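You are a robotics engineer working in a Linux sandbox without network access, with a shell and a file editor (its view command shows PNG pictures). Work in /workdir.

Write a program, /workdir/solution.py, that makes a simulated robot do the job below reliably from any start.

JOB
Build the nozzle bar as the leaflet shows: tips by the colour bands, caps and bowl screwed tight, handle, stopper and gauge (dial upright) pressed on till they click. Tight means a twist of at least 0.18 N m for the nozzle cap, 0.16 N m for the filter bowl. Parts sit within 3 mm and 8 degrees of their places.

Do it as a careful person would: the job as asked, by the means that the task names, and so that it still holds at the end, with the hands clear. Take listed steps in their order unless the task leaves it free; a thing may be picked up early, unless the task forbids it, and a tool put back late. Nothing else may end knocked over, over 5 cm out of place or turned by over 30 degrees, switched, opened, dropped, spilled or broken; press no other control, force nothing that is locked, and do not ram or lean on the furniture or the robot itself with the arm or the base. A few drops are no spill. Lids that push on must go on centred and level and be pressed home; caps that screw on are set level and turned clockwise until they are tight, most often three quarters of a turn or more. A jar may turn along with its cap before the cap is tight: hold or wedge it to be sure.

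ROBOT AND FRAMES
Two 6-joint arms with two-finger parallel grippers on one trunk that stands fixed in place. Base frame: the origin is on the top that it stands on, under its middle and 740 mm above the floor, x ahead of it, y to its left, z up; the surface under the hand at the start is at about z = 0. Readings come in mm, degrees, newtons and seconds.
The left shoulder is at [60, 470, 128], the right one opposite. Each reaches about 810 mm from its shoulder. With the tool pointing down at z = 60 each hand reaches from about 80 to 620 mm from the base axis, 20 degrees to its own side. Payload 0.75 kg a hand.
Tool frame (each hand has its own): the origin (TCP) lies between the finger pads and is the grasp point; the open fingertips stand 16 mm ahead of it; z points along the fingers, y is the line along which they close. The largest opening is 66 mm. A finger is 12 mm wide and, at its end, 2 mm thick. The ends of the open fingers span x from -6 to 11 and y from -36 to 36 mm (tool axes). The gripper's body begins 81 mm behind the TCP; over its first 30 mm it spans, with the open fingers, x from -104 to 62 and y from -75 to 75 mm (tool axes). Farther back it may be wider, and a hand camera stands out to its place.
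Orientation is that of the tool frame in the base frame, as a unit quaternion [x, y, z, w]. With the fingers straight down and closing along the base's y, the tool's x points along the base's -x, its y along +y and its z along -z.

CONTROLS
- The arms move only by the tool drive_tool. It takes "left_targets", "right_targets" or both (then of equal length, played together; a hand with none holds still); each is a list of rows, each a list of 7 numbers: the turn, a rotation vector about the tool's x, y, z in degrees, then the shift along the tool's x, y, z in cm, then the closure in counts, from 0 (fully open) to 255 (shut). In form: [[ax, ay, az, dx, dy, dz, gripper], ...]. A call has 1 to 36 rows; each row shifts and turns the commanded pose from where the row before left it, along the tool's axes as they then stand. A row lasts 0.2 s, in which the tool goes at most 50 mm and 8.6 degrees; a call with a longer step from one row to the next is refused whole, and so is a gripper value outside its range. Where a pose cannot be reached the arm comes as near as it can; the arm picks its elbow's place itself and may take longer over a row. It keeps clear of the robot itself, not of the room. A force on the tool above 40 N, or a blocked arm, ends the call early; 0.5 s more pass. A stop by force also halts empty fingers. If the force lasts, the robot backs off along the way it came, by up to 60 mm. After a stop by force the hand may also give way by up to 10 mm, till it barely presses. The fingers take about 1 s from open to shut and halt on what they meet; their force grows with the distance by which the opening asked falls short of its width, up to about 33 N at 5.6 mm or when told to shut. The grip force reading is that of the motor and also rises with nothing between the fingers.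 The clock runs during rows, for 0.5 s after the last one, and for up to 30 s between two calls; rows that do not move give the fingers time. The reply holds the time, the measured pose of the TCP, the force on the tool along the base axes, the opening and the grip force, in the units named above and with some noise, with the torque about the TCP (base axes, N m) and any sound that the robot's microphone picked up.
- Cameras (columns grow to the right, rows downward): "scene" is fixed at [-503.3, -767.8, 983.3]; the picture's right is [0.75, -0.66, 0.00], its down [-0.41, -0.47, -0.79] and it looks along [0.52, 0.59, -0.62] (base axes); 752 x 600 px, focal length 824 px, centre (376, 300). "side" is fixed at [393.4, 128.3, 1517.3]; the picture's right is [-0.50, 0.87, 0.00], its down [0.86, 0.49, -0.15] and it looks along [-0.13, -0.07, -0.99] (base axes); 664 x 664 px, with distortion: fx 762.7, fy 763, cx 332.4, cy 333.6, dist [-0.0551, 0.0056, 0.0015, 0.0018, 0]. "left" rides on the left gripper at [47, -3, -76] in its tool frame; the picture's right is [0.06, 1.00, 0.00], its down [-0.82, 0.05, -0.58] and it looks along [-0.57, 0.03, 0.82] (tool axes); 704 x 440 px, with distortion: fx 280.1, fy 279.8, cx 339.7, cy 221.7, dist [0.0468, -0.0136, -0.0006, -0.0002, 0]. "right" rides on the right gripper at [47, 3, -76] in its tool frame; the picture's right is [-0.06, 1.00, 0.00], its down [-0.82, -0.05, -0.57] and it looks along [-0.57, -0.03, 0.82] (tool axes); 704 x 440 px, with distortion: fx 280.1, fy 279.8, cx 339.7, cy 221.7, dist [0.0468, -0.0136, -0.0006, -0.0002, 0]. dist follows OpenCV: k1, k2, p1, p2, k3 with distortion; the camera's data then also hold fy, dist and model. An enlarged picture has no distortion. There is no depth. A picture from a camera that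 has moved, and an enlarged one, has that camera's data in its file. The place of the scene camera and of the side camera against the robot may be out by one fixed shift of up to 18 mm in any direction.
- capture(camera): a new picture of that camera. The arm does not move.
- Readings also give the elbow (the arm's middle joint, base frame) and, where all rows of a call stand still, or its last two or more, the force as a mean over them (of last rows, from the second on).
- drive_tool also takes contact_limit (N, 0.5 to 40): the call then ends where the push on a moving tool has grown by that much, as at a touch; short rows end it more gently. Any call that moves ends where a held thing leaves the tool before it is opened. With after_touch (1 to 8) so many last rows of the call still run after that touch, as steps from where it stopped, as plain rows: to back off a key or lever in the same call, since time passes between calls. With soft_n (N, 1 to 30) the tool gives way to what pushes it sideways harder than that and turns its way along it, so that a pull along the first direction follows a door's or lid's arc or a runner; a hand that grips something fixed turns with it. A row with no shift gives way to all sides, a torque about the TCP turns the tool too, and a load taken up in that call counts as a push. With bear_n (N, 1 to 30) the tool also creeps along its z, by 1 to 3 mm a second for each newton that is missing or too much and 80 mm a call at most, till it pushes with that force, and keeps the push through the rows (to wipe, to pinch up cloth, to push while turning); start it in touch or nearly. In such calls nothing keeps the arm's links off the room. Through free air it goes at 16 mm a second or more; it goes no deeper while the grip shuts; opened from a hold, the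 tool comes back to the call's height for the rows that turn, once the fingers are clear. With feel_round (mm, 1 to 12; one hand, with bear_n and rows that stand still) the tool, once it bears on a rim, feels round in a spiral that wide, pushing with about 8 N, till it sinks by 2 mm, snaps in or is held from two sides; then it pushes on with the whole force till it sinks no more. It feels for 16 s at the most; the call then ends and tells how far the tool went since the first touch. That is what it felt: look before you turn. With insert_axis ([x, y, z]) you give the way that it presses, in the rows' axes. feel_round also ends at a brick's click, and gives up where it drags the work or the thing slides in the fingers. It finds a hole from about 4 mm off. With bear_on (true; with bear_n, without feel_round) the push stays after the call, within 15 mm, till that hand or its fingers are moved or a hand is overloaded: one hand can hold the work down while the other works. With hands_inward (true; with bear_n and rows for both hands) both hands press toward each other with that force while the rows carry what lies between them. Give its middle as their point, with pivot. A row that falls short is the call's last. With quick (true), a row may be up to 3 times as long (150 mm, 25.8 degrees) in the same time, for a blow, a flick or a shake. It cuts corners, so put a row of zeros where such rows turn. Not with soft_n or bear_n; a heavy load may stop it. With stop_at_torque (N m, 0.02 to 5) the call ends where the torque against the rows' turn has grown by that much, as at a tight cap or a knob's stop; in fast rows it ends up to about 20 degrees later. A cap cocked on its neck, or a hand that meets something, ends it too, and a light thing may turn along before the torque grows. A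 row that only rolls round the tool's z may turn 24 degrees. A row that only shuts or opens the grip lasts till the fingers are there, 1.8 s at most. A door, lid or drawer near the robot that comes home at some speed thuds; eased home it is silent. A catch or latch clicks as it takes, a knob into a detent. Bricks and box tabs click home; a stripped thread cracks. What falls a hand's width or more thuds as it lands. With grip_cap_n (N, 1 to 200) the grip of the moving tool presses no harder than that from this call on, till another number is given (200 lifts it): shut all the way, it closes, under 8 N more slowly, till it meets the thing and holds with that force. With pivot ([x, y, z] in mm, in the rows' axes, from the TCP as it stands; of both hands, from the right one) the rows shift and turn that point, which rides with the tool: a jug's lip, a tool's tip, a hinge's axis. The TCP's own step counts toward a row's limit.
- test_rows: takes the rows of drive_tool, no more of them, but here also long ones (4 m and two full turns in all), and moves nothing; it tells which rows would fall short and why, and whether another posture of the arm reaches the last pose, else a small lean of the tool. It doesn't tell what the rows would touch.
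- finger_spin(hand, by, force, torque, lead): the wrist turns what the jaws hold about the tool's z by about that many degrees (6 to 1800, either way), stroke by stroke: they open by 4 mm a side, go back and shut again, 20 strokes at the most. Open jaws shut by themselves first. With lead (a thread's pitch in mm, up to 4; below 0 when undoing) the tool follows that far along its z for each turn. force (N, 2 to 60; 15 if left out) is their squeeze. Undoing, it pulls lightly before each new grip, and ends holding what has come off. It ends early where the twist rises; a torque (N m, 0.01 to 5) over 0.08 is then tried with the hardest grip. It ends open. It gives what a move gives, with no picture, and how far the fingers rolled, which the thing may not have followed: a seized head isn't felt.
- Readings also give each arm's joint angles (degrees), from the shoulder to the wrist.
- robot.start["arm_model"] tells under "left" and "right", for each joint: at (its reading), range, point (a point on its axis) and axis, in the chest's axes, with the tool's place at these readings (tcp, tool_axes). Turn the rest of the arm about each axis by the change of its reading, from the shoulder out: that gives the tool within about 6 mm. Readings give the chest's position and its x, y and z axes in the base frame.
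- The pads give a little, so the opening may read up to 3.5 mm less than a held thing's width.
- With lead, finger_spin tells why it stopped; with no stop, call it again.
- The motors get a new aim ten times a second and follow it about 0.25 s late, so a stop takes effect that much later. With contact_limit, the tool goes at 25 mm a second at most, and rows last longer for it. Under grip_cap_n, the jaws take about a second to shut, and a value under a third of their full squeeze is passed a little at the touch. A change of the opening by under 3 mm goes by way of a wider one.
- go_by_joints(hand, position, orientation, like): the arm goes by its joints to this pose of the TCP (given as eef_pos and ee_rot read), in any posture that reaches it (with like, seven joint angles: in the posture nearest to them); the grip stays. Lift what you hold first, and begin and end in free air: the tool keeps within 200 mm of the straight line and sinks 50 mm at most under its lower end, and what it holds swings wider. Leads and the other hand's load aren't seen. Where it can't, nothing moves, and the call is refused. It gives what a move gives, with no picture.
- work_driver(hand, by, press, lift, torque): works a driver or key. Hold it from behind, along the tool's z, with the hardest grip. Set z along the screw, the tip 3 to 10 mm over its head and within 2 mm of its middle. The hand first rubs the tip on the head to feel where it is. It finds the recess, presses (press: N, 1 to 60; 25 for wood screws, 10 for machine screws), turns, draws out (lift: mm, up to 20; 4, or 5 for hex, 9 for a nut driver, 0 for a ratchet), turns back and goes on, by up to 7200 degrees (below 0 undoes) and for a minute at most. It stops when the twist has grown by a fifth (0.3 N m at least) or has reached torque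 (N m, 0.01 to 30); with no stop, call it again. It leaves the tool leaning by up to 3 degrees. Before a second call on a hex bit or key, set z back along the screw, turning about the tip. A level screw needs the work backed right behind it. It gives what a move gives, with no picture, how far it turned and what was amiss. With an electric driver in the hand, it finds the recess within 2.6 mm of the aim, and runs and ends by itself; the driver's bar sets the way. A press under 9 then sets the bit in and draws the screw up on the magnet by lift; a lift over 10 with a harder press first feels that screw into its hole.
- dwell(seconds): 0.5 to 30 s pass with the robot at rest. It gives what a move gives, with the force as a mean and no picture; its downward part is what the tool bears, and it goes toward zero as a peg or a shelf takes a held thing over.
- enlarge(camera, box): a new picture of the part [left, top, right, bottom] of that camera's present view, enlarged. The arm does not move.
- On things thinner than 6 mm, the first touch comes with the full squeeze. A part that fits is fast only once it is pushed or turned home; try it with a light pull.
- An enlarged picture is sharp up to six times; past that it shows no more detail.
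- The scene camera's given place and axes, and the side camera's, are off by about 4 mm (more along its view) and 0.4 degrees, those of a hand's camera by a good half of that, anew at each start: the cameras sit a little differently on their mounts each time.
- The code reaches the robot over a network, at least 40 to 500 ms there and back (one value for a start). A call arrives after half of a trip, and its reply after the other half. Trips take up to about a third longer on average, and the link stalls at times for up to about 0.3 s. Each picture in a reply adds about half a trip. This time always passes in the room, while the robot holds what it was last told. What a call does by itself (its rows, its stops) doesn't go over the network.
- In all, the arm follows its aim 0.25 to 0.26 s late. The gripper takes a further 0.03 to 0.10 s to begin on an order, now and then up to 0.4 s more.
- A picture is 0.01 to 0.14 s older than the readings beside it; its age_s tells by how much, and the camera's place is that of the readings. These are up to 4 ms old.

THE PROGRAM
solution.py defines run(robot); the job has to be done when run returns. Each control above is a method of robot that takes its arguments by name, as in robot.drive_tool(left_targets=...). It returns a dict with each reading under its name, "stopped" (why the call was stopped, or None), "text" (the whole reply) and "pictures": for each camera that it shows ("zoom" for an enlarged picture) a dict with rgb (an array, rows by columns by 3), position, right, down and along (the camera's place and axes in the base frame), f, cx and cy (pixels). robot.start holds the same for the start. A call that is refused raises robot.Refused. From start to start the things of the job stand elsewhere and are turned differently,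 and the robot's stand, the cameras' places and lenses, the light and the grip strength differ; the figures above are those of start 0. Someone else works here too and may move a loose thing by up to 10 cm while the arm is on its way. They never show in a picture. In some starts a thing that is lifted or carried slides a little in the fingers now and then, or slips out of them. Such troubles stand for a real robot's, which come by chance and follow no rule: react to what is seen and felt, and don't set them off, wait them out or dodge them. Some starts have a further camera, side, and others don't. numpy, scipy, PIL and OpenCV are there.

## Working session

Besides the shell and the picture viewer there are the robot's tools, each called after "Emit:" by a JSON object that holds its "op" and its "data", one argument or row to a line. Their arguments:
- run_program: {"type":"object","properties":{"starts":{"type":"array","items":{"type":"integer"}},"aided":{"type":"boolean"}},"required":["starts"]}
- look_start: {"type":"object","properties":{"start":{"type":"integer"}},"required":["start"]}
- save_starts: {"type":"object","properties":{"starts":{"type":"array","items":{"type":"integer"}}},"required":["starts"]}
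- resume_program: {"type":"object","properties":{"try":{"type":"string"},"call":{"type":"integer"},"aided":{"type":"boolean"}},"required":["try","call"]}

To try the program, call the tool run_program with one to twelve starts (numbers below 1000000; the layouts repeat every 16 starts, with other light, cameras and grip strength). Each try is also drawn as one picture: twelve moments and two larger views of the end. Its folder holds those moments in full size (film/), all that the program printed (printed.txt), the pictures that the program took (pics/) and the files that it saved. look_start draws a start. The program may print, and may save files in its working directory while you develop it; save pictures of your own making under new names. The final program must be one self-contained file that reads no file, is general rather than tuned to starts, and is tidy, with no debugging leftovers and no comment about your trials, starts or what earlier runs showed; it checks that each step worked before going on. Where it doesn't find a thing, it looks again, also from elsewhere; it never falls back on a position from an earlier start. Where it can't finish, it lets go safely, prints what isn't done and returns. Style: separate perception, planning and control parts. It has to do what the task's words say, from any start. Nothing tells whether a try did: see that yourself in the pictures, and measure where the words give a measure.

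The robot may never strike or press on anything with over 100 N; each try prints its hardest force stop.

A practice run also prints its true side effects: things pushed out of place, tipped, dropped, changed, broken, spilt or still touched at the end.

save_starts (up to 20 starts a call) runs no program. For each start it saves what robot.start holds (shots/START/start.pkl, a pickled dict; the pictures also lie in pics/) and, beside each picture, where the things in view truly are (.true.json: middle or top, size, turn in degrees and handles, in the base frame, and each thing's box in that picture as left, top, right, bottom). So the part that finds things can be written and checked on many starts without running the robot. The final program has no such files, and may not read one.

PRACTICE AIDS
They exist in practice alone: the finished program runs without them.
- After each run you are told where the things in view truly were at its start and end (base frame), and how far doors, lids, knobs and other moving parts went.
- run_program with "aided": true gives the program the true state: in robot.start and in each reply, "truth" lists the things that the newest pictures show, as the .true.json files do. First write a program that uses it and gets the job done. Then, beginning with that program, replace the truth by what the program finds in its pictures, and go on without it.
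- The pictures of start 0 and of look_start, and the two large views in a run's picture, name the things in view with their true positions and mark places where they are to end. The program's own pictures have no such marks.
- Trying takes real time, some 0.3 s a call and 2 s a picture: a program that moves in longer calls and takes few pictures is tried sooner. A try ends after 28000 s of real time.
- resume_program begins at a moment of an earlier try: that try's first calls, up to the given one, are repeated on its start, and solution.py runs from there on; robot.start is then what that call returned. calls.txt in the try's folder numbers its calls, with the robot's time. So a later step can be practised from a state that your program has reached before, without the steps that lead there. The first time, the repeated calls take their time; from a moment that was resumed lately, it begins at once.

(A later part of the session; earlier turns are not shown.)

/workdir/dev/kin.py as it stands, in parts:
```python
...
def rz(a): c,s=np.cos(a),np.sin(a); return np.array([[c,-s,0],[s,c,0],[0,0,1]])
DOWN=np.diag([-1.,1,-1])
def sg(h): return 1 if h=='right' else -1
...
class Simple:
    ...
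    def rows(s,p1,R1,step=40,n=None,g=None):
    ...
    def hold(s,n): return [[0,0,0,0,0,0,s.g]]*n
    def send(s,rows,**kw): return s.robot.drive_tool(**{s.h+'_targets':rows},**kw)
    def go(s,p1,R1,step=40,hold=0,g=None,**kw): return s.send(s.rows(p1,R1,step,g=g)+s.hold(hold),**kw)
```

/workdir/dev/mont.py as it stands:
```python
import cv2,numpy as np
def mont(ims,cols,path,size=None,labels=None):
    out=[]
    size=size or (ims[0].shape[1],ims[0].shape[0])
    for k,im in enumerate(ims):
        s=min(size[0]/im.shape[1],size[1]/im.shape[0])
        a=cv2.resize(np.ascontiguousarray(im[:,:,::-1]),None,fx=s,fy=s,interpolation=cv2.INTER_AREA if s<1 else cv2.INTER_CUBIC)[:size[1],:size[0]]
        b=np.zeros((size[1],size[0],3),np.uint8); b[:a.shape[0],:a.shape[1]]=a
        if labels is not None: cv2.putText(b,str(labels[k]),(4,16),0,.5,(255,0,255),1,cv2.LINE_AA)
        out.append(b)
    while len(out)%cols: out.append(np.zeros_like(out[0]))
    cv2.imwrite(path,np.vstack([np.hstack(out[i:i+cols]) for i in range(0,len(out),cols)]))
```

View /workdir/pics/right_max.png

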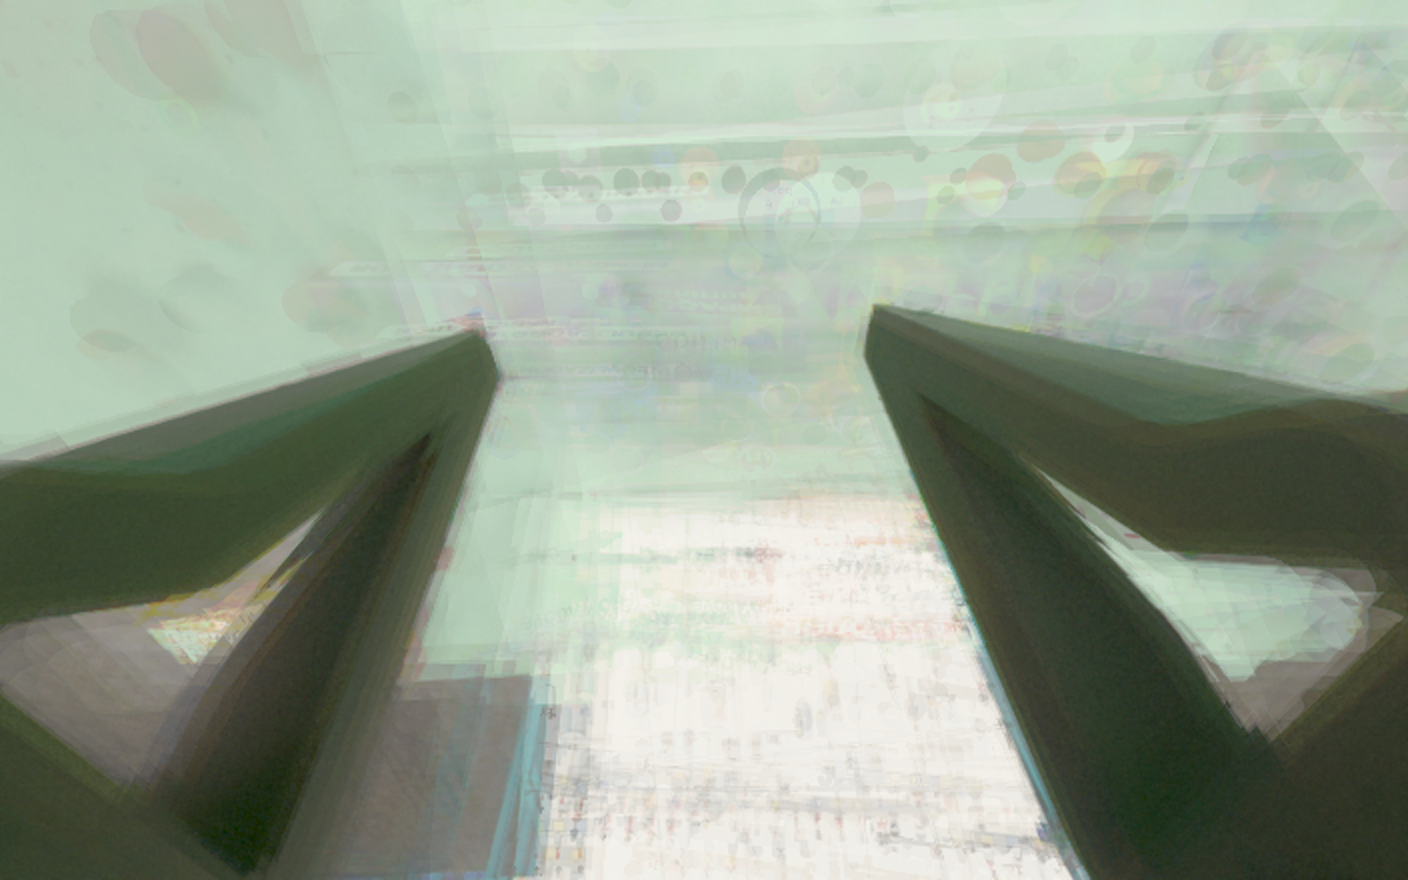

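```bash
cd /workdir; cat > solution.py <<'E'
import sys,pickle; sys.path.insert(0,'/workdir/dev')
from kin import *
def run(robot):
    log=[]
    def zoom(cam,c,P,mm,r=None,tag=''):
        d=np.array(P)-c['position']; half=max(mm*c['f']/(d@c['along']),c['rgb'].shape[0]/12)
        u=c['cx']+c['f']*(d@c['right'])/(d@c['along']); v=c['cy']+c['f']*(d@c['down'])/(d@c['along'])
        H,W=c['rgb'].shape[:2]; a=half*W/H
        u=np.clip(u,a,W-a); v=np.clip(v,half,H-half)
        z=robot.enlarge(camera=cam,box=[int(u-a),int(v-half),int(u+a),int(v+half)]); log.append((cam,r,z['pictures']['zoom'],tag,P))
    parts={'right':[('handle',[431,-249,8]),('cap',[294,-227,12]),('tip',[311,-57,13]),('strainer',[172,11,16]),('gauge',[205,104,15])],
           'left':[('bowl',[460,456,30]),('screen',[204,510,29]),('stopper',[293,131,15]),('stem',[370,265,70])]}
    for h in parts:
        A=Simple(robot,h)
        for g in (0,100,180,255,0):
            r=A.send(A.rows(A.p,A.R,g=g)+A.hold(4)); c=robot.capture(camera=h)['pictures'][h]; log.append((h,r,c,'finger',g))
            log.append((h,r,robot.enlarge(camera=h,box=[220,110,460,260])['pictures']['zoom'],'fingerzoom',g))
        for name,P in parts[h]:
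            for c in ('scene','side'): zoom(c,robot.start['pictures'][c],P,10,None,name)
            P=np.array(P,float)
            A.go([max(P[0],300),P[1],220],DOWN)
            yaw=0 if P[0]>250 else (70 if h=='right' else 0)
            if name=='screen': yaw=150
            if name=='stem': yaw=-60
            R=rz(np.radians(yaw))@DOWN
            for back,z in ((0,P[2]*2+50),(70,P[2]*2+50)):
                if P[0]>270 and P[0]<400 and abs(P[1])<300: z=max(z,125)
                if name=='stem': z=125
                p=P+R[:,0]*back; p[2]=z
                A.go([p[0],p[1],200],R)
                r=A.go(p,R,hold=2); print(name,r['stopped'],p,r[h+'_eef_pos'])
                c=robot.capture(camera=h)['pictures'][h]; log.append((h,r,c,name+'full',P))
                zoom(h,c,P,42 if name in('bowl','screen') else 32,r,name)
            A.go([A.p[0],A.p[1],220],R)
        A.go([330,-sg(h)*250,280],DOWN)
    pickle.dump(log,open('log.pkl','wb'))
E
```

```text
(no output)
```

Emit:
{"op": "run_program", "data": {
  "starts": [9]
}}

```text
start 9: the program ran to its end; ended at 117 s after 140 calls; force stops 0; side effects: none; picture: runs/006_start9/film.png
truly, at the start (base frame, mm): strainer middle [308.0, 232.0, 16.0], turned 56.0 degrees; strainer middle [249.0, 422.0, 16.0], turned -112.0 degrees; strainer middle [123.0, -13.0, 16.0], turned 161.0 degrees; strainer middle [172.0, 11.0, 16.0], turned -101.0 degrees; blue nozzle tip middle [192.0, 234.0, 13.0], turned 73.0 degrees; blue nozzle tip middle [311.0, -57.0, 13.0], turned -25.0 degrees; yellow nozzle tip middle [245.0, 205.0, 25.0], turned -90.0 degrees; yellow nozzle tip middle [280.0, -8.0, 13.0], turned -123.0 degrees; filter screen middle [204.0, 510.0, 29.0], turned -174.0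 degrees; nozzle cap middle [135.0, 344.0, 12.0], turned 21.0 degrees; nozzle cap middle [195.0, 429.0, 12.0], turned -12.0 degrees; nozzle cap middle [294.0, -227.0, 12.0], turned -50.0 degrees; nozzle cap middle [174.0, -198.0, 12.0], turned 82.0 degrees; filter bowl middle [460.0, 456.0, 30.0], turned -69.0 degrees; valve handle middle [431.0, -249.0, 8.0], turned 149.0 degrees; pressure gauge middle [205.0, 104.0, 15.0], turned -132.0 degrees
truly, at the end (base frame, mm): strainer middle [308.0, 232.0, 16.0], turned 56.0 degrees; strainer middle [249.0, 422.0, 16.0], turned -112.0 degrees; strainer middle [123.0, -13.0, 16.0], turned 161.0 degrees; strainer middle [172.0, 11.0, 16.0], turned -101.0 degrees; blue nozzle tip middle [192.0, 234.0, 13.0], turned 73.0 degrees; blue nozzle tip middle [311.0, -57.0, 13.0], turned -25.0 degrees; yellow nozzle tip middle [245.0, 205.0, 25.0], turned -90.0 degrees; yellow nozzle tip middle [280.0, -8.0, 13.0], turned -123.0 degrees; filter screen middle [204.0, 510.0, 29.0], turned -174.0 degrees; nozzle cap middle [135.0, 344.0, 12.0], turned 21.0 degrees; nozzle cap middle [195.0, 429.0, 12.0], turned -12.0 degrees; nozzle cap middle [294.0, -227.0, 12.0], turned -50.0 degrees; nozzle cap middle [174.0, -198.0, 12.0], turned 82.0 degrees; filter bowl middle [460.0, 456.0, 30.0], turned -69.0 degrees; valve handle middle [431.0, -249.0, 8.0], turned 149.0 degrees; pressure gauge middle [205.0, 104.0, 15.0], turned -132.0 degrees
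handle None [ 431. -249.   66.] [434.3, -247.4, 70.3]
handle None [ 361. -249.   66.] [362.4, -250.6, 70.0]
cap None [ 294. -227.  125.] [298.4, -227.4, 125.6]
cap None [ 224. -227.  125.] [226.9, -228.3, 125.3]
tip None [311. -57. 125.] [313.9, -57.4, 126.9]
tip None [241. -57. 125.] [243.2, -58.8, 124.2]
strainer None [172.  11.  82.] [172.2, 3.2, 81.3]
strainer None [148.05858997 -54.77848346  82.        ] [147.3, -60.7, 80.5]
gauge None [205. 104.  80.] [154.0, -17.1, 80.9]
gauge None [181.05858997  38.22151654  80.        ] [162.7, -84.7, 80.5]
bowl None [460. 456. 110.] [463.1, 454.4, 113.6]
bowl None [390. 456. 110.] [392.5, 456.8, 113.7]
screen None [204. 510. 108.] [208.8, 510.1, 107.7]
screen None [264.62177826 475.         108.        ] [268.3, 476.3, 110.6]
stopper None [293. 131. 125.] [296.7, 132.8, 124.9]
stopper None [223. 131. 125.] [226.3, 131.6, 123.7]
stem None [370. 265. 125.] [372.0, 264.0, 127.7]
stem None [335.         325.62177826 125.        ] [336.7, 326.5, 125.9]
```

```bash
cd /workdir; python3 -c "
import sys,pickle; sys.path.insert(0,'dev')
from mont import *
L=pickle.load(open('runs/006_start9/log.pkl','rb'))
k=[i for i,l in enumerate(L) if l[3] in ('handle','cap','tip','strainer','gauge','bowl','screen','stopper','stem') and l[0]!='side']
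ims=[]
for i in k:
    im=L[i][2]['rgb']; H,W=im.shape[:2]
    if L[i][0]=='scene': im=im[H//2-140:H//2+140,W//2-160:W//2+160]
    else: im=im[:,W//2-250:W//2+250]
    ims.append(im)
mont(ims,6,'pics/a.png',size=(330,290),labels=[f'{i} {L[i][3]}' for i in k])
"
```

```text
(no output)
```

View /workdir/pics/a.png

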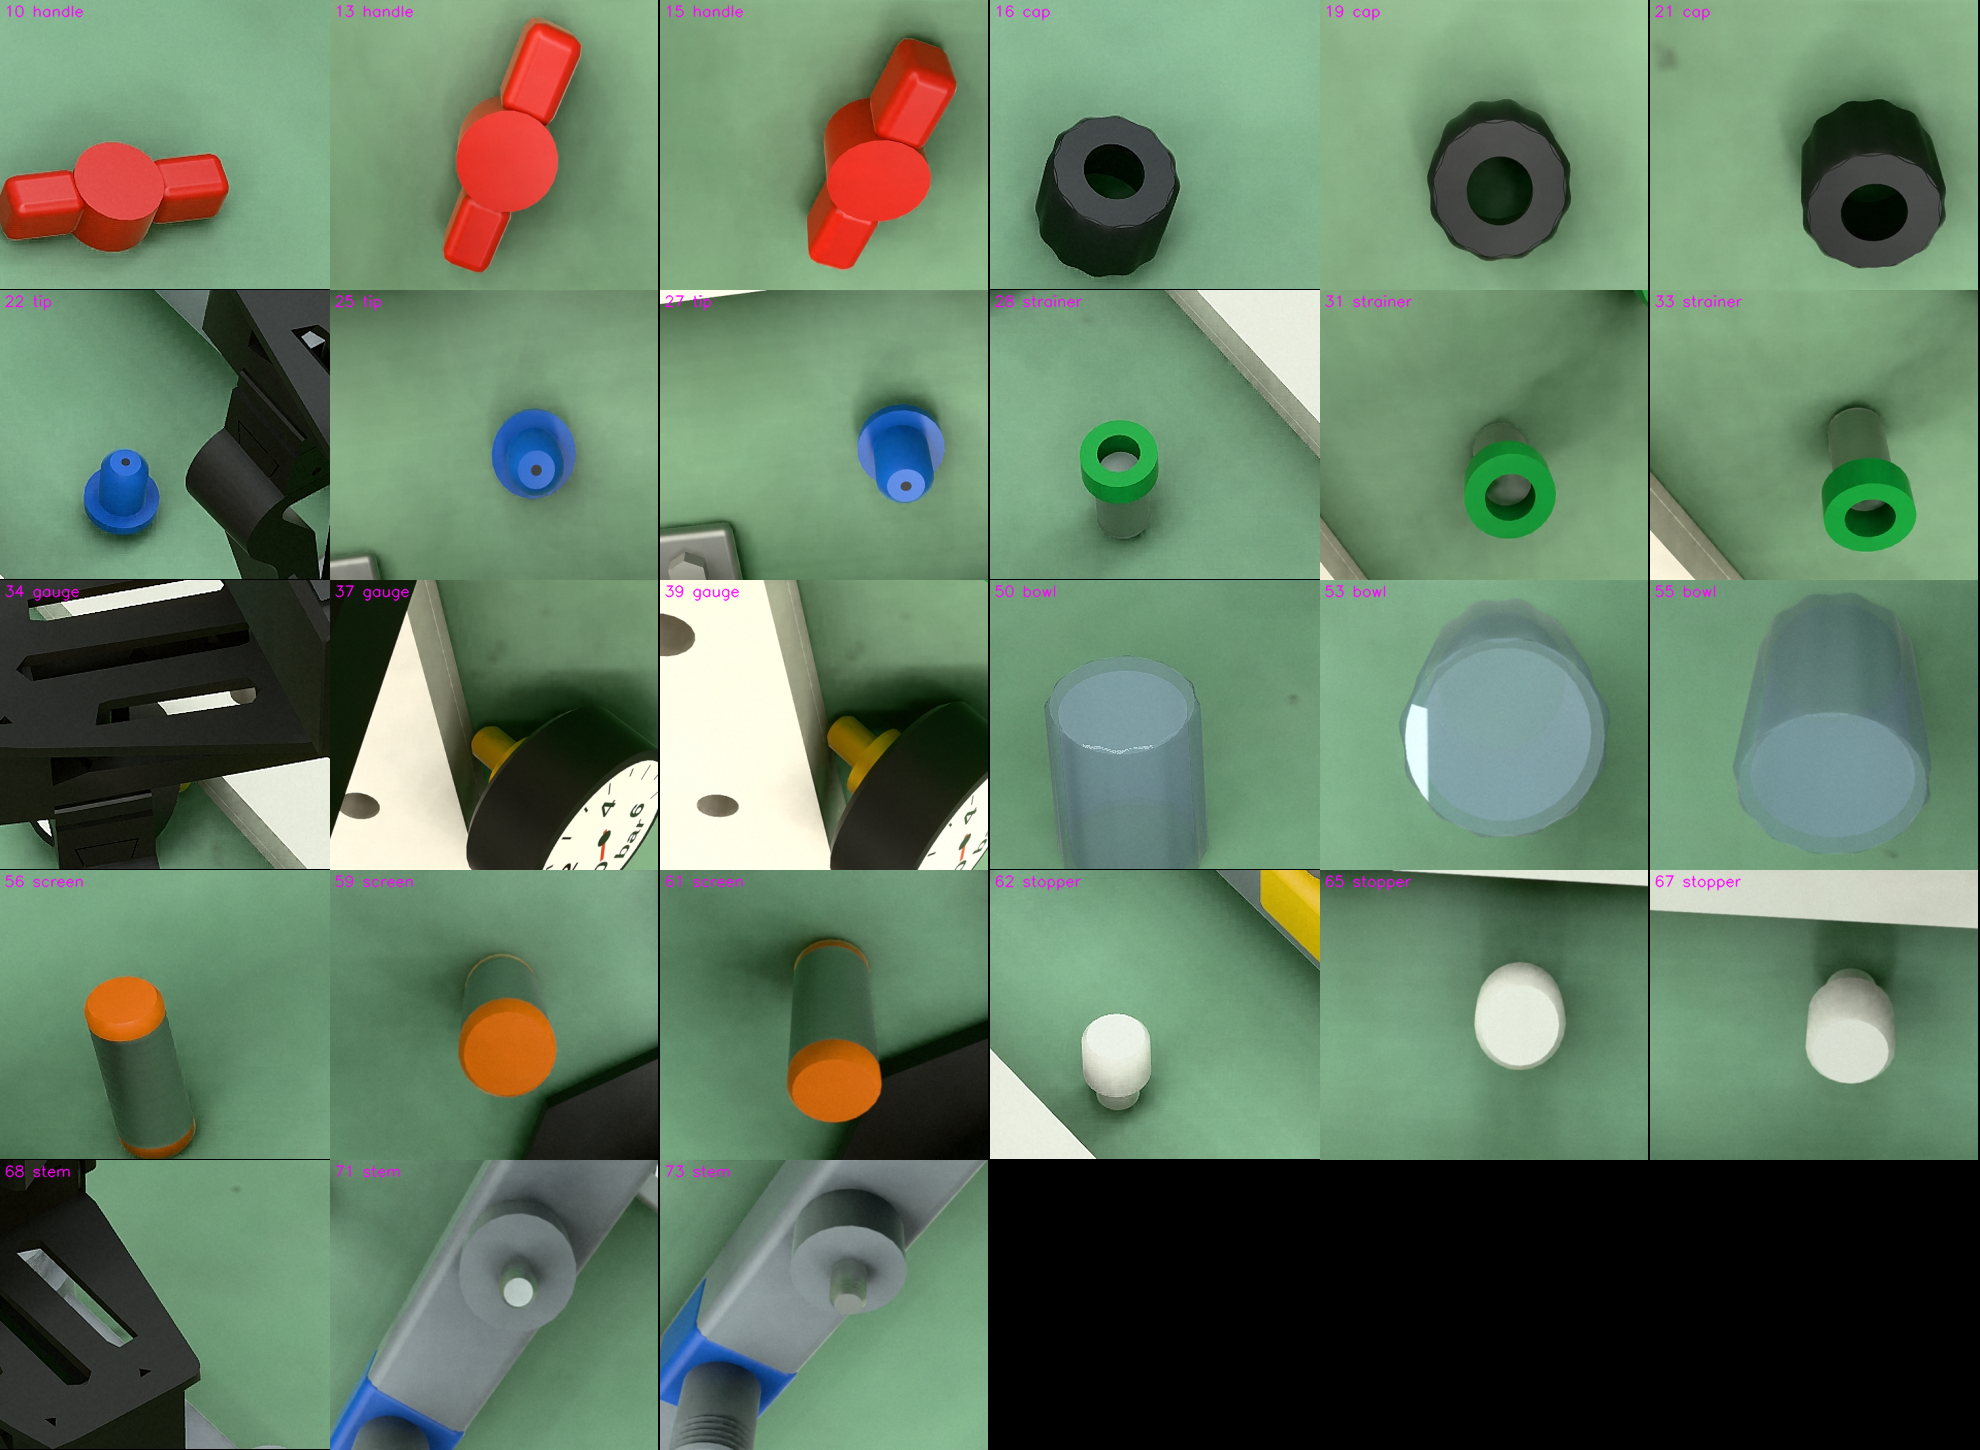

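```bash
mkdir -p /workdir/src; cd /workdir; cat > src/00_head.py <<'E'
"""Builds the nozzle bar with two arms, guided by fixed cameras and hand cameras.

Parts of this file: geometry, models of the things, perception, planning, control, the job.
Lengths are in mm, angles in radians unless a name says otherwise; poses are 4 x 4 matrices.
"""
import itertools
from dataclasses import dataclass, field

import cv2
import numpy as np
from scipy.spatial import ConvexHull
from scipy.spatial.transform import Rotation

E
cat > src/10_geometry.py <<'E'

# ======================================================================================
# Geometry
# ======================================================================================

DEG = np.pi / 180
EX, EY, EZ = np.eye(3)


def unit(v):
    return v / np.maximum(np.linalg.norm(v, axis=-1, keepdims=True), 1e-12)


def wrap(angle, period=2 * np.pi):
    return (angle + period / 2) % period - period / 2


def angle_between(a, b):
    return np.arctan2(np.linalg.norm(np.cross(a, b)), a @ b)


def heading(v):
    return np.arctan2(v[1], v[0])


def rot(vector):
    return cv2.Rodrigues(np.asarray(vector, float))[0]


def rotvec(R):
    return Rotation.from_matrix(R).as_rotvec()


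def swing(a, b):
    """The least rotation that takes direction a to direction b."""
    return rot(unit(np.cross(a, b)) * angle_between(a, b))


def frame(t=(0, 0, 0), R=None):
    T = np.eye(4)
    T[:3, 3] = t
    if R is not None:
        T[:3, :3] = R
    return T


def inverse(T):
    return frame(-T[:3, :3].T @ T[:3, 3], T[:3, :3].T)


def carry(T, points):
    return np.asarray(points, float) @ T[:3, :3].T + T[:3, 3]


def nudge(d):
    """The pose of a small change: a shift, then a rotation vector."""
    return frame(d[:3], rot(d[3:]))


def change(A, B):
    """The small change, in A's axes, that takes pose A to pose B."""
    D = inverse(A) @ B
    return np.r_[D[:3, 3], rotvec(D[:3, :3])]


def blend(A, B, share):
    return A @ nudge(change(A, B) * share)


def lifted(T, height):
    return frame((0, 0, height)) @ T


def adjoint(T):
    """Takes a small change in a child's axes to its parent's; T is the child's pose."""
    R, (x, y, z) = T[:3, :3], T[:3, 3]
    lever = np.array([[0, -z, y], [z, 0, -x], [-y, x, 0]])
    return np.block([[R, lever @ R], [np.zeros((3, 3)), R]])


def spread(shift, turn_deg):
    """A covariance of small changes, from standard deviations."""
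    return np.diag(np.r_[np.broadcast_to(shift, 3), np.broadcast_to(turn_deg, 3) * DEG] ** 2)


def derivative(function, x, step=1e-4):
    base = function(x)
    return np.stack([(function(x + d) - base) / step for d in np.eye(len(x)) * step], axis=-1)


E
cat > src/20_solids.py <<'E'
# ======================================================================================
# Solids and their paints
# ======================================================================================

# The colour of an upward face, in a picture balanced on the table's colour.
PAINTS = {
    "table": (135, 180, 140), "grey": (140, 146, 152), "steel": (150, 155, 152),
    "hole": (38, 40, 40), "blue": (40, 95, 200), "yellow": (235, 195, 50),
    "red": (220, 45, 35), "green": (30, 160, 65), "black": (48, 48, 50),
    "white": (235, 238, 225), "orange": (240, 120, 30), "brass": (190, 145, 25),
    "mesh": (115, 145, 120), "glass": (135, 165, 180), "finger": (36, 42, 32),
    "pocket": (150, 145, 130),
}
PAINT = {name: number for number, name in enumerate(PAINTS)}
PALETTE = np.array(list(PAINTS.values()), float)


class Lathe:
    """A solid of revolution. Its profile runs from the foot's middle, round the outside, to the
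    top's middle, as (radius, height, paint of the face that ends there)."""

    def __init__(self, *profile, at=None):
        self.at = np.eye(4) if at is None else at
        self.r, self.z = np.array([corner[:2] for corner in profile], float).T
        self.paint = np.array([PAINT[corner[2]] for corner in profile[1:]])
        self.slant = unit(np.c_[np.diff(self.z), -np.diff(self.r)])
        self.middle = np.array([0, 0, (self.z.min() + self.z.max()) / 2])
        self.reach = np.hypot(self.r, self.z - self.middle[2]).max()

    def hit(self, eye, rays):
        """Where rays from the eye first meet the solid: distance, normal and paint."""
        r0, z0, dr, dz = self.r[:-1], self.z[:-1], np.diff(self.r), np.diff(self.z)
        flat = np.abs(dz) < 1e-6
        slope = dr / np.where(flat, 1, dz)
        dx, dy, up = rays[:, :1], rays[:, 1:2], rays[:, 2:]
        at_eye = r0 + slope * (eye[2] - z0)
        a = dx * dx + dy * dy - (slope * up) ** 2
        b = eye[0] * dx + eye[1] * dy - at_eye * slope * up
        with np.errstate(invalid="ignore", divide="ignore"):
            root = np.sqrt(b * b - a * (eye[0] ** 2 + eye[1] ** 2 - at_eye ** 2))
            t = np.where(flat, (z0 - eye[2]) / up, (-b - np.sign(dz) * root) / a)
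            radius = np.hypot(eye[0] + t * dx, eye[1] + t * dy)
            share = np.where(flat, (radius - r0) / dr, (eye[2] + t * up - z0) / dz)
            t = np.where((share >= 0) & (share <= 1) & (t > 0), t, np.inf)
        face = t.argmin(1)
        t = t[np.arange(len(t)), face]
        outward = unit(eye[:2] + np.minimum(t, 1e6)[:, None] * rays[:, :2])
        return t, np.c_[outward * self.slant[face, :1], self.slant[face, 1]], self.paint[face]

    def edges(self, eye, spacing):
        """Points and directions along its rims and along its outline as seen from the eye."""
        points, directions = [], []
        for r, z in zip(self.r, self.z):
            if r > 0:
                angle = np.linspace(0, 2 * np.pi, int(2 * np.pi * r / spacing) + 8, endpoint=False)
                ring = np.c_[np.cos(angle), np.sin(angle), 0 * angle]
                points.append(ring * r + z * EZ)
                directions.append(np.cross(EZ, ring))
        for k, (outward, upward) in enumerate(self.slant):
            if outward > 0.3:
                lean = self.r[k] - upward / outward * (eye[2] - self.z[k])
                half = np.arccos(np.clip(lean / (np.hypot(*eye[:2]) + 1e-9), -1, 1))
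                for angle in (heading(eye) - half, heading(eye) + half):
                    side = np.array([np.cos(angle), np.sin(angle), 0])
                    ends = np.outer(self.r[k:k + 2], side) + np.outer(self.z[k:k + 2], EZ)
                    points.append(points_along(*ends, spacing))
                    directions.append(np.tile(unit(ends[1] - ends[0]), (len(points[-1]), 1)))
        return np.vstack(points), np.vstack(directions)


class Block:
    """The convex solid spanned by some corners."""

    def __init__(self, corners, paint):
        self.at = np.eye(4)
        self.corners = np.array(corners, float)
        self.paint = PAINT[paint]
        hull = ConvexHull(self.corners)
        self.planes = hull.equations[np.unique(hull.equations.round(4), axis=0, return_index=True)[1]]
        self.ridges = [
            (self.corners[np.delete(hull.simplices[a], k)], hull.equations[[a, b]])
            for a, neighbours in enumerate(hull.neighbors) for k, b in enumerate(neighbours)
            if a < b and hull.equations[a, :3] @ hull.equations[b, :3] < 0.9999]
        self.middle = self.corners.mean(0)
        self.reach = np.linalg.norm(self.corners - self.middle, axis=1).max()

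    def hit(self, eye, rays):
        speed = rays @ self.planes[:, :3].T
        speed[speed == 0] = 1e-12
        t = -(self.planes[:, :3] @ eye + self.planes[:, 3]) / speed
        entry = np.where(speed < 0, t, -np.inf)
        first, last = entry.max(1), np.where(speed > 0, t, np.inf).min(1)
        return (np.where((first <= last) & (first > 0), first, np.inf),
                self.planes[entry.argmax(1), :3], np.full(len(rays), self.paint))

    def edges(self, eye, spacing):
        points, directions = [np.zeros((0, 3))], [np.zeros((0, 3))]
        for ends, planes in self.ridges:
            facing = (planes[:, :3] @ eye + planes[:, 3] > 0).sum()
            if facing == 1 or facing == 2 and planes[0, :3] @ planes[1, :3] < 0.5:
                points.append(points_along(*ends, spacing))
                directions.append(np.tile(unit(ends[1] - ends[0]), (len(points[-1]), 1)))
        return np.vstack(points), np.vstack(directions)


def points_along(a, b, spacing):
    count = int(np.linalg.norm(b - a) / spacing + 0.5001)
    return a + np.outer((np.arange(count) + 0.5) / max(count, 1), b - a)


def box(xs, ys, zs, paint):
    return Block(list(itertools.product(xs, ys, zs)), paint)


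def rounded_beam(half_width, ys, zs, radius, paint):
    """A beam along y whose long edges are rounded."""
    arc = [(np.cos(a), np.sin(a)) for a in np.linspace(0, np.pi / 2, 4)]
    return Block([(side * (half_width - radius + radius * c), y, z + way * radius * (s - 1))
                  for side in (-1, 1) for y in ys for way, z in zip((-1, 1), zs) for c, s in arc], paint)


def placed(solids, T):
    """Solids with their poses, when their model stands at T."""
    return [(solid, T @ solid.at) for solid in solids]


def cast(scene, eye, rays):
    """What unit rays from the eye first meet among placed solids: distance, normal, paint and
    the solid's number."""
    distance, normal = np.full(len(rays), 1e6), np.tile(EZ, (len(rays), 1))
    paint, which = np.full(len(rays), PAINT["table"]), np.full(len(rays), -1)
    for number, (solid, T) in enumerate(scene):
        R = T[:3, :3]
        to_middle = R @ solid.middle + T[:3, 3] - eye
        near = np.flatnonzero(to_middle @ to_middle - (rays @ to_middle) ** 2 < solid.reach ** 2)
        if len(near):
            t, n, p = solid.hit((eye - T[:3, 3]) @ R, rays[near] @ R)
            nearer = t < distance[near]
            at = near[nearer]
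            distance[at], normal[at], paint[at], which[at] = t[nearer], n[nearer] @ R.T, p[nearer], number
    return distance, normal, paint, which


E
cat > src/40_fit.py <<'E'
# ======================================================================================
# Perception: pictures, and fitting a model's edges to them
# ======================================================================================

def tone(rgb):
    """Lightness and two colour ratios, all logarithmic; shade changes only the first."""
    log = np.log(np.maximum(rgb, 0) + 12)
    return np.stack([log.mean(-1), log[..., 0] - log[..., 1], log[..., 2] - log[..., 1]], -1)


def likeness(seen, expected, light=0.45):
    """From 0 to 1: how well seen tones agree with expected ones."""
    off = seen - expected
    strength = np.hypot(expected[..., 1], expected[..., 2])
    miss = (off[..., 0] / light) ** 2 + (off[..., 1] ** 2 + off[..., 2] ** 2) / (0.09 + 0.25 * strength) ** 2
    return 1 / (1 + (miss / 4) ** 2)


def table_colour(rgb, guess=None):
    """The table's colour in a picture: the commonest one that is near the guess."""
    pixels = cv2.resize(rgb, None, fx=0.2, fy=0.2, interpolation=cv2.INTER_AREA).reshape(-1, 3)
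    tones = tone(pixels.astype(float))
    colour = PALETTE[PAINT["table"]] if guess is None else guess
    for width in (0.2, 0.1, 0.07) if guess is None else (0.07,):
        alike = (np.linalg.norm(tones[:, 1:] - tone(colour)[1:], axis=1) < width) & (tones[:, 0] > 4.3)
        if alike.mean() > 0.03:
            lit = tones[:, 0] >= np.quantile(tones[alike, 0], 0.3)
            colour = np.median(pixels[alike & lit], axis=0)
    return colour


class View:
    """A picture without distortion, balanced on the table's colour."""

    def __init__(self, picture, table=None):
        rgb = picture["rgb"]
        self.size = np.array(rgb.shape[1::-1])
        self.focal = np.array([picture["f"], picture.get("fy", picture["f"])], float)
        self.centre = np.array([picture["cx"], picture["cy"]], float) - 0.5
        self.table = table_colour(rgb, table)
        if np.any(picture.get("dist", 0)):
            K = np.diag([*self.focal, 1.0])
            K[:2, 2] = self.centre
            maps = cv2.initUndistortRectifyMap(K, np.array(picture["dist"], float), None, K,
                                               rgb.shape[1::-1], cv2.CV_32FC1)
            rgb = cv2.remap(rgb, *maps, cv2.INTER_CUBIC, borderMode=cv2.BORDER_REPLICATE)
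        gain = (PALETTE[PAINT["table"]] / self.table).astype(np.float32)
        self.rgb = cv2.GaussianBlur(rgb * gain, (0, 0), 0.6)
        axes = np.array([picture["right"], picture["down"], picture["along"]], float).T
        self.told = frame(picture["position"], Rotation.from_matrix(axes).as_matrix())

    def pixels(self, points):
        """Where points, given in the camera's axes, appear."""
        return points[..., :2] / np.maximum(points[..., 2:], 1) * self.focal + self.centre

    def rays(self, pixels):
        flat = (np.asarray(pixels, float) - self.centre) / self.focal
        return unit(np.concatenate([flat, np.ones_like(flat[..., :1])], -1))

    def holds(self, pixels, margin=3):
        return ((pixels >= margin) & (pixels <= self.size - 1 - margin)).all(-1)

    def colours(self, pixels):
        """The colours at a grid of pixels."""
        return cv2.remap(self.rgb, pixels.astype(np.float32), None, cv2.INTER_LINEAR,
                         borderMode=cv2.BORDER_REPLICATE)


def expected_tone(paint, normal, up):
    shade = np.where(paint == PAINT["hole"], 1, 0.72 + 0.28 * (normal @ up))
    return tone(PALETTE[paint] * shade[:, None])


@dataclass
class Outline:
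    """A model's visible edges in a view: points in the model's axes, directions across the edges
    in the picture, and for both sides the tone expected and whether it is the model's own."""
    view: View
    points: np.ndarray
    across: np.ndarray
    tones: np.ndarray
    own: np.ndarray
    spots: np.ndarray = None
    weights: np.ndarray = None


def outline(view, solids, pose, others, up, density):
    """The edges of a model at this pose that other solids don't hide; all in the camera's axes."""
    scene = placed(solids, pose)
    points, directions = [np.zeros((0, 3))], [np.zeros((0, 3))]
    for solid, T in scene:
        depth = max(np.linalg.norm(carry(T, solid.middle)), 60)
        p, d = solid.edges(inverse(T)[:3, 3], max(density * depth / view.focal[0], 0.7))
        points.append(carry(T, p))
        directions.append(d @ T[:3, :3].T)
    points, directions = np.vstack(points), np.vstack(directions)
    pixels = view.pixels(points)
    across = unit(view.pixels(points + 0.01 * directions) - pixels)[:, ::-1] * (1, -1)
    keep = view.holds(pixels) & (points[:, 2] > 20)
    keep[keep] = (cast(scene + others, np.zeros(3), unit(points[keep]))[0]
                  > np.linalg.norm(points[keep], axis=1) - 1.0)
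    points, pixels, across = points[keep], pixels[keep], across[keep]
    sides = [cast(scene + others, np.zeros(3), view.rays(pixels + way * 1.3 * across)) for way in (-1, 1)]
    tones = np.stack([expected_tone(paint, normal, up) for _, normal, paint, _ in sides], 1)
    own = np.stack([(which >= 0) & (which < len(scene)) for *_, which in sides], 1)
    close = [cast(scene + others, np.zeros(3), view.rays(pixels + way * 0.15 * across)) for way in (-1, 1)]
    step = np.subtract(*[expected_tone(paint, normal, up) for _, normal, paint, _ in close])
    keep = (np.linalg.norm(tones[:, 0] - tones[:, 1], axis=1) > 0.13) & (np.linalg.norm(step, axis=1) > 0.1)
    keep &= own.any(1)
    return Outline(view, carry(inverse(pose), points[keep]), across[keep], tones[keep], own[keep])


def find_edges(line, pose, reach, choices=5):
    """Notes, for each outline point, the likeliest edges in the picture within reach."""
    pixels = line.view.pixels(carry(pose, line.points))
    offsets = np.arange(-int(reach) - 4, int(reach) + 5)
    grid = pixels[:, None] + offsets[:, None] * line.across[:, None]
    along = line.across[:, None, ::-1] * (1, -1)
    strip = sum(line.view.colours(grid + way * along) for way in (-1, 0, 1)) / 3
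    slope = np.linalg.norm(strip[:, 4:-2] - strip[:, 2:-4], axis=2)
    before, at, after = slope[:, :-2], slope[:, 1:-1], slope[:, 2:]
    tones = tone(strip)
    inner, outer = tones[:, 2:-6], tones[:, 6:-2]
    weight = ((at > before) & (at >= after)) * at ** 2 / (at ** 2 + 8 ** 2) * line.view.holds(grid[:, 4:-4])
    for side, seen in enumerate((inner, outer)):
        floor = np.where(line.own[:, side], 0.03, 0.3)[:, None]
        weight = weight * (floor + (1 - floor) * likeness(seen, line.tones[:, side, None]))
    scale = (0.6, 1, 1)
    step, due = (inner - outer) * scale, (line.tones[:, 0] - line.tones[:, 1]) * scale
    agreement = np.clip((unit(step) * unit(due)[:, None]).sum(2), 0, 1)
    size = np.linalg.norm(step, axis=2) / np.linalg.norm(due, axis=1)[:, None]
    weight = weight * (0.1 + 0.9 * agreement ** 2) * np.minimum(size / 0.4, 1) ** 2
    best = np.argsort(-weight, axis=1)[:, :choices]
    fine = np.clip((after - before) / (2 * np.maximum(2 * at - before - after, 1e-6)), -0.5, 0.5)
    line.spots = np.take_along_axis(offsets[4:-4] + fine, best, 1) + (pixels * line.across).sum(1)[:, None]
    line.weights = np.take_along_axis(weight, best, 1)


def edge_places(line, pose):
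    return (line.view.pixels(carry(pose, line.points)) * line.across).sum(1)


def edge_slopes(line, pose):
    """How each outline point moves across its edge with a small change of the pose."""
    p = carry(pose, line.points)
    pull = line.across * line.view.focal / p[:, 2:]
    force = np.c_[pull, -(pull * p[:, :2]).sum(1) / p[:, 2]] @ pose[:3, :3]
    return np.c_[force, np.cross(line.points, force)]


def support(line, gaps, width):
    """How well edges in the picture back each outline point; gaps lead from points to edges."""
    return (line.weights * np.exp(-0.5 * (gaps / width) ** 2)).max(-1)


@dataclass
class Fit:
    """A model's pose in the camera's axes, what the pictures alone tell about small changes of it,
    the share of its outline that they back, and the number of outline points."""
    pose: np.ndarray
    information: np.ndarray
    score: float
    count: int
    lines: list = field(default_factory=list)


def likeliest_change(lines, pose, covariance, tries=600):
    """Of many changes drawn from the covariance, the one that the edges back best."""
    slopes = [edge_slopes(line, pose) for line in lines]
    values, vectors = np.linalg.eigh(covariance)
    root = vectors * np.sqrt(np.maximum(values, 0))
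    motion = np.vstack(slopes) @ root
    strengths, modes = np.linalg.eigh(motion.T @ motion / len(motion))
    strengths = np.sqrt(np.maximum(strengths, 0))
    width = max(1.5, 0.2 * strengths[-1], 0.5 * strengths[-4])
    draws = np.random.default_rng(0).normal(size=(tries, 6)) * (strengths > 0.7 * width) * 1.2
    draws[0] = 0
    changes = draws @ (root @ modes).T
    total = -0.004 * len(motion) * (draws ** 2).sum(1)
    for line, slope in zip(lines, slopes):
        gaps = (line.spots - edge_places(line, pose)[:, None]).astype(np.float32)
        total += support(line, gaps - (changes @ slope.T).astype(np.float32)[..., None], width).sum(1)
    return changes[total.argmax()], width


def fit(views, solids, guess, covariance, others=(), up=None, passes=3, density=5):
    """Fits a model to views from one camera place. The guess, the other solids and the upward
    direction are in the camera's axes; the covariance is that of changes to the guess."""
    up = guess[:3, 2] if up is None else up
    prior = np.linalg.inv(covariance)
    pose, width, result = guess, 2.0, Fit(guess, np.zeros((6, 6)), 0.0, 0)
    for number in range(passes):
        lines = [outline(view, solids, pose, list(others), up, density * (1.6 if number == 0 else 1))
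                 for view in views]
        lines = [line for line in lines if len(line.points) > 5]
        if not lines:
            break
        for line in lines:
            slopes = edge_slopes(line, pose)
            sway = np.sqrt(np.quantile(((slopes @ covariance) * slopes).sum(1), 0.8))
            find_edges(line, pose, np.clip(2.5 * sway, 4, 70) if number == 0 else 2.5 * width + 2)
        if number == 0:
            jump, width = likeliest_change(lines, pose, covariance)
            pose = pose @ nudge(jump)
        for sigma in np.geomspace(width, max(0.3 * width, 0.9), 6):
            information, pull = np.zeros((6, 6)), -prior @ change(guess, pose)
            for line in lines:
                gaps = line.spots - edge_places(line, pose)[:, None]
                belief = line.weights * np.exp(-0.5 * (gaps / sigma) ** 2)
                belief /= belief.sum(1, keepdims=True) + 0.2
                slopes = edge_slopes(line, pose) / sigma
                information += slopes.T @ (slopes * belief.sum(1)[:, None]) / 4
                pull += slopes.T @ (belief * gaps).sum(1) / sigma / 4
            pose = pose @ nudge(np.linalg.solve(information + prior, pull))
        width = max(0.5 * width, 1.5)
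        backing = np.concatenate([support(line, line.spots - edge_places(line, pose)[:, None], 1.3)
                                  for line in lines])
        result = Fit(pose, information, float(backing.mean()), len(backing), lines)
    return result


E
cat > dev/dims.py <<'E'
import sys; sys.path.insert(0,'/workdir/dev')
src=''.join(open('/workdir/src/'+f).read() for f in ('00_head.py','10_geometry.py','20_solids.py','40_fit.py'))
exec(src)
import pickle
from mont import mont
np.set_printoptions(precision=2,suppress=True,linewidth=170)
def overlay(view,res,scale=1):
    im=np.clip(view.rgb,0,255).astype(np.uint8); im=cv2.resize(im,None,fx=scale,fy=scale,interpolation=cv2.INTER_CUBIC)
    for line in res.lines:
        if line.view is not view: continue
        px=view.pixels(carry(res.pose,line.points)); s=support(line,line.spots-edge_places(line,res.pose)[:,None],1.3)
        for p,w in zip(px,s): cv2.circle(im,tuple((((p+.5)*scale-.5)*16).astype(int)),14,(255,0,255) if w<.3 else (0,255,255),-1,cv2.LINE_AA,4)
    return im
D=dict(pitch=70,nz=78,nr=11.5,nh=8,nc=1,bw=16,top=50,bot=18,rad=3,band=17,bt=.3,y0=-262,y1=272,fy=243,fz=75,fr=20,fh=13,fbr=25,fbz=58,fb0=14,sy=170,sz=76,sr=4,sbr=13,sbz=62,gy=-175,gz=62,gr=10,gh=4.5,gring=3,py=-241,pz=62,pr=12,ph=7,pring=3,fdepth=15,ir=7,iz=34,iy=300)
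def bar(d):
    g=type('g',(),d); S=[rounded_beam(g.bw,(g.y0,g.y1),(g.bot,g.top),g.rad,'grey')]
    for k,c in enumerate(('blue','yellow','yellow','blue')):
        y=(1.5-k)*g.pitch
        S.append(rounded_beam(g.bw+g.bt,(y-g.band,y+g.band),(g.bot-g.bt,g.top+g.bt),g.rad,c))
        S.append(Lathe((0,g.top+g.bt),(g.nr,g.top+g.bt,'grey'),(g.nr,g.nz-g.nc,'grey'),(g.nr-g.nc,g.nz,'grey'),(g.nh,g.nz,'grey'),(g.nh,g.top+1,'hole'),(0,g.top+1,'hole'),at=frame((0,y,0))))
    S.append(Lathe((0,g.fb0),(g.fbr,g.fb0,'grey'),(g.fbr,g.fbz,'grey'),(g.fr,g.fbz,'grey'),(g.fr,g.fz-g.nc,'grey'),(g.fr-g.nc,g.fz,'grey'),(g.fh,g.fz,'grey'),(g.fh,g.fz-g.fdepth,'hole'),(0,g.fz-g.fdepth,'hole'),at=frame((0,g.fy,0))))
    S.append(Lathe((0,g.top),(g.sbr,g.top,'grey'),(g.sbr,g.sbz,'grey'),(g.sr,g.sbz,'grey'),(g.sr,g.sz-1,'steel'),(g.sr-1,g.sz,'steel'),(0,g.sz,'steel'),at=frame((0,g.sy,0))))
    for y,z,r,h,ring,c in ((g.gy,g.gz,g.gr,g.gh,g.gring,'blue'),(g.py,g.pz,g.pr,g.ph,g.pring,'red')):
        S.append(Lathe((0,g.top),(r,g.top,'grey'),(r,z-ring,'grey'),(r,z,c),(h,z,c),(h,g.top+1,'hole'),(0,g.top+1,'hole'),at=frame((0,y,0))))
    S.append(Lathe((0,g.y1),(g.ir,g.y1,'brass'),(g.ir,g.iy,'brass'),(0,g.iy,'brass'),at=frame((0,0,g.iz),rot(-EX*np.pi/2))))
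    return S
def bundle(make,d,free,views,poses,covs,others,ups,its=6,sd=2.,fixed_cov=None,density=5):
    """refine dims: Schur complement over the per-view poses"""
    d=dict(d); d0=dict(d); guess=[p.copy() for p in poses]
    for it in range(its):
        S=make(d); Sp=[make({**d,k:d[k]+1e-3}) for k in free]
        H=np.eye(len(free))/sd**2; g=-H@np.array([d[k]-d0[k] for k in free]); res=[]
        for i,v in enumerate(views):
            r=fit([v],S,poses[i],covs[i] if it==0 else covs[i]*.05,others[i],ups[i],density=density); res.append(r); poses[i]=r.pose
            if r.count<20 or r.score<.15: continue
            L=r.lines[0]; find_edges(L,r.pose,9); sig=max(3.0*.75**it,1.0)
            def allpts(SS):
                out=[]
                for s0,(s,T) in zip(S,placed(SS,r.pose)):
                    depth=max(np.linalg.norm(carry(r.pose@s0.at,s0.middle)),60)
                    out.append(carry(s.at,s.edges(inverse(T)[:3,3],max(density*depth/v.focal[0],.7))[0]))
                return out
            from scipy.spatial import cKDTree
            A=allpts(S); A0=np.vstack(A); idx=cKDTree(A0).query(L.points)[1]; base=(v.pixels(carry(r.pose,A0[idx]))*L.across).sum(1)
            Jd=[]
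            for SS in Sp:
                B=allpts(SS); Bc=[]
                for a,b in zip(A,B): Bc.append(b[cKDTree(b).query(a)[1]] if len(a) and len(b) else a)
                Bc=np.vstack(Bc); mv=Bc[idx]-A0[idx]; mv[np.linalg.norm(mv,axis=1)>.01]=0
                Jd.append(((v.pixels(carry(r.pose,A0[idx]+mv))*L.across).sum(1)-base)/1e-3)
            Jd=np.array(Jd).T; Jp=edge_slopes(L,r.pose); gaps=L.spots-edge_places(L,r.pose)[:,None]
            b=L.weights*np.exp(-.5*(gaps/sig)**2); b/=b.sum(1,keepdims=True)+.2; w=b.sum(1)/sig**2/4; e=(b*gaps).sum(1)/sig**2/4
            P=np.linalg.inv(covs[i]); Hpp=Jp.T@(Jp*w[:,None])+P; Hdp=Jd.T@(Jp*w[:,None]); K=Hdp@np.linalg.inv(Hpp)
            H+=Jd.T@(Jd*w[:,None])-K@Hdp.T; g+=Jd.T@e-K@(Jp.T@e-P@change(guess[i],r.pose))
        st=np.linalg.solve(H,g)
        for k,s in zip(free,st): d[k]+=s*1.3
        print(it,'score %.3f'%np.mean([r.score for r in res]),'step %.2f'%np.abs(st).max(),flush=True)
    sdv=np.sqrt(np.diag(np.linalg.inv(H)))
    print(', '.join('%s=%.2f(%.2f)'%(k,d[k],s) for k,s in zip(free,sdv)))
    return d,res
def rough_fingers(op=66):
    return [Block([(x,s*(op/2+y),z) for x,y,z in [(-7,-1,17),(10,-1,17),(-7,4,17),(10,4,17),(-32,-1,-60),(22,-1,-60),(-32,45,-60),(22,45,-60)]],'finger') for s in (-1,1)]
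if __name__=='__main__':
    import time; from kin import pose
    L=pickle.load(open('/workdir/runs/005_start9/log.pkl','rb'))
    B=frame((370.9,95.2,0),rot(EZ*.35*DEG)); views=[];poses=[];covs=[];oth=[];ups=[]; tab={}
    for i,(cam,r,p) in enumerate(L):
        v=View(p,tab.get(cam)); tab.setdefault(cam,v.table); C=v.told.copy(); o=[]
        if r is None: C[:3,3]+=(-7,-5,9.5); cov=spread(4,.4); A=adjoint(inverse(B)@C)
        else:
            tp,tR=pose(r,cam); T=frame(tp,tR); o=placed(rough_fingers(),inverse(C)@T); cov=spread(6,2.5); A=adjoint(inverse(B)@T)
        G=inverse(C)@B; cov=A@cov@A.T
        if r is not None and 'dist' not in p: G=poses[-1]; cov=covs[-1]*.003
        t=time.time(); f=fit([v],bar(D),G,cov,o,passes=4)
        print(i,cam,'%.2f %d %.2fs'%(f.score,f.count,time.time()-t),end=' | ')
        views.append(v); poses.append(f.pose); covs.append(cov if r is None or 'dist' in p else cov*30); oth.append(o); ups.append(None)
    d,res=bundle(bar,D,[k for k in D if k not in('pitch','nz','bt','nc')],views,poses,covs,oth,ups,its=8)
    pickle.dump((d,poses),open('/workdir/dev/bar.pkl','wb'))
    k=[1,4,11,19,27,31]
    mont([overlay(views[i],res[i]) for i in k],2,'/workdir/pics/a.png',size=(704,460),labels=k)
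E
time python3 dev/dims.py
```

```text
0 scene 0.42 629 0.11s | 1 scene 0.24 848 0.13s | 2 scene 0.26 1198 0.16s | 3 scene 0.23 1114 0.14s | 4 scene 0.21 923 0.11s | 5 side 0.35 597 0.09s | 6 side 0.23 614 0.10s | 7 side 0.20 804 0.12s | 8 side 0.18 845 0.11s | 9 side 0.18 759 0.10s | 10 right 0.37 393 0.08s | 11 right 0.31 377 0.08s | 12 right 0.08 567 0.07s | 13 right 0.36 231 0.07s | 14 right 0.34 498 0.09s | 15 right 0.30 517 0.09s | 16 right 0.20 545 0.07s | 17 right 0.34 319 0.07s | 18 right 0.28 466 0.09s | 19 right 0.21 481 0.08s | 20 right 0.15 309 0.06s | 21 right 0.47 619 0.10s | 22 right 0.35 417 0.08s | 23 right 0.11 489 0.09s | 24 right 0.35 123 0.05s | 25 right 0.20 521 0.10s | 26 left 0.37 380 0.08s | 27 left 0.31 391 0.08s | 28 left 0.19 627 0.09s | 29 left 0.30 283 0.07s | 30 left 0.36 491 0.10s | 31 left 0.30 519 0.09s | 32 left 0.23 438 0.07s | 33 left 0.33 288 0.08s | 34 left 0.36 618 0.11s | 35 left 0.33 653 0.11s | 36 left 0.21 687 0.08s | 37 left 0.32 331 0.08s | 38 left 0.33 728 0.12s | 39 left 0.27 676 0.11s | 40 left 0.24 714 0.09s | 41 left 0.30 357 0.08s | 0 score 0.303 step 2.82
1 score 0.424 step 1.74
2 score 0.447 step 0.99
3 score 0.457 step 0.61
4 score 0.468 step 0.52
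5 score 0.471 step 0.60
6 score 0.472 step 0.64
7 score 0.473 step 0.91
nr=10.74(0.01), nh=7.46(0.03), bw=15.65(0.04), top=50.04(0.07), bot=21.29(0.16), rad=2.03(0.19), band=14.55(0.02), y0=-263.72(0.19), y1=274.90(0.39), fy=244.89(0.14), fz=70.17(0.16), fr=19.99(0.05), fh=12.96(0.04), fbr=25.83(0.05), fbz=56.27(0.16), fb0=18.80(1.12), sy=170.11(0.08), sz=75.46(0.23), sr=3.95(0.06), sbr=13.04(0.04), sbz=64.44(0.13), gy=-175.06(0.07), gz=66.52(0.13), gr=9.03(0.02), gh=4.37(0.07), gring=2.75(0.17), py=-240.18(0.13), pz=66.64(0.18), pr=11.07(0.04), ph=6.37(0.08), pring=2.61(0.23), fdepth=14.94(1.99), ir=7.80(0.09), iz=36.13(0.29), iy=307.22(0.43)
real	1m59.112s
user	2m40.466s
sys	0m0.424s
```

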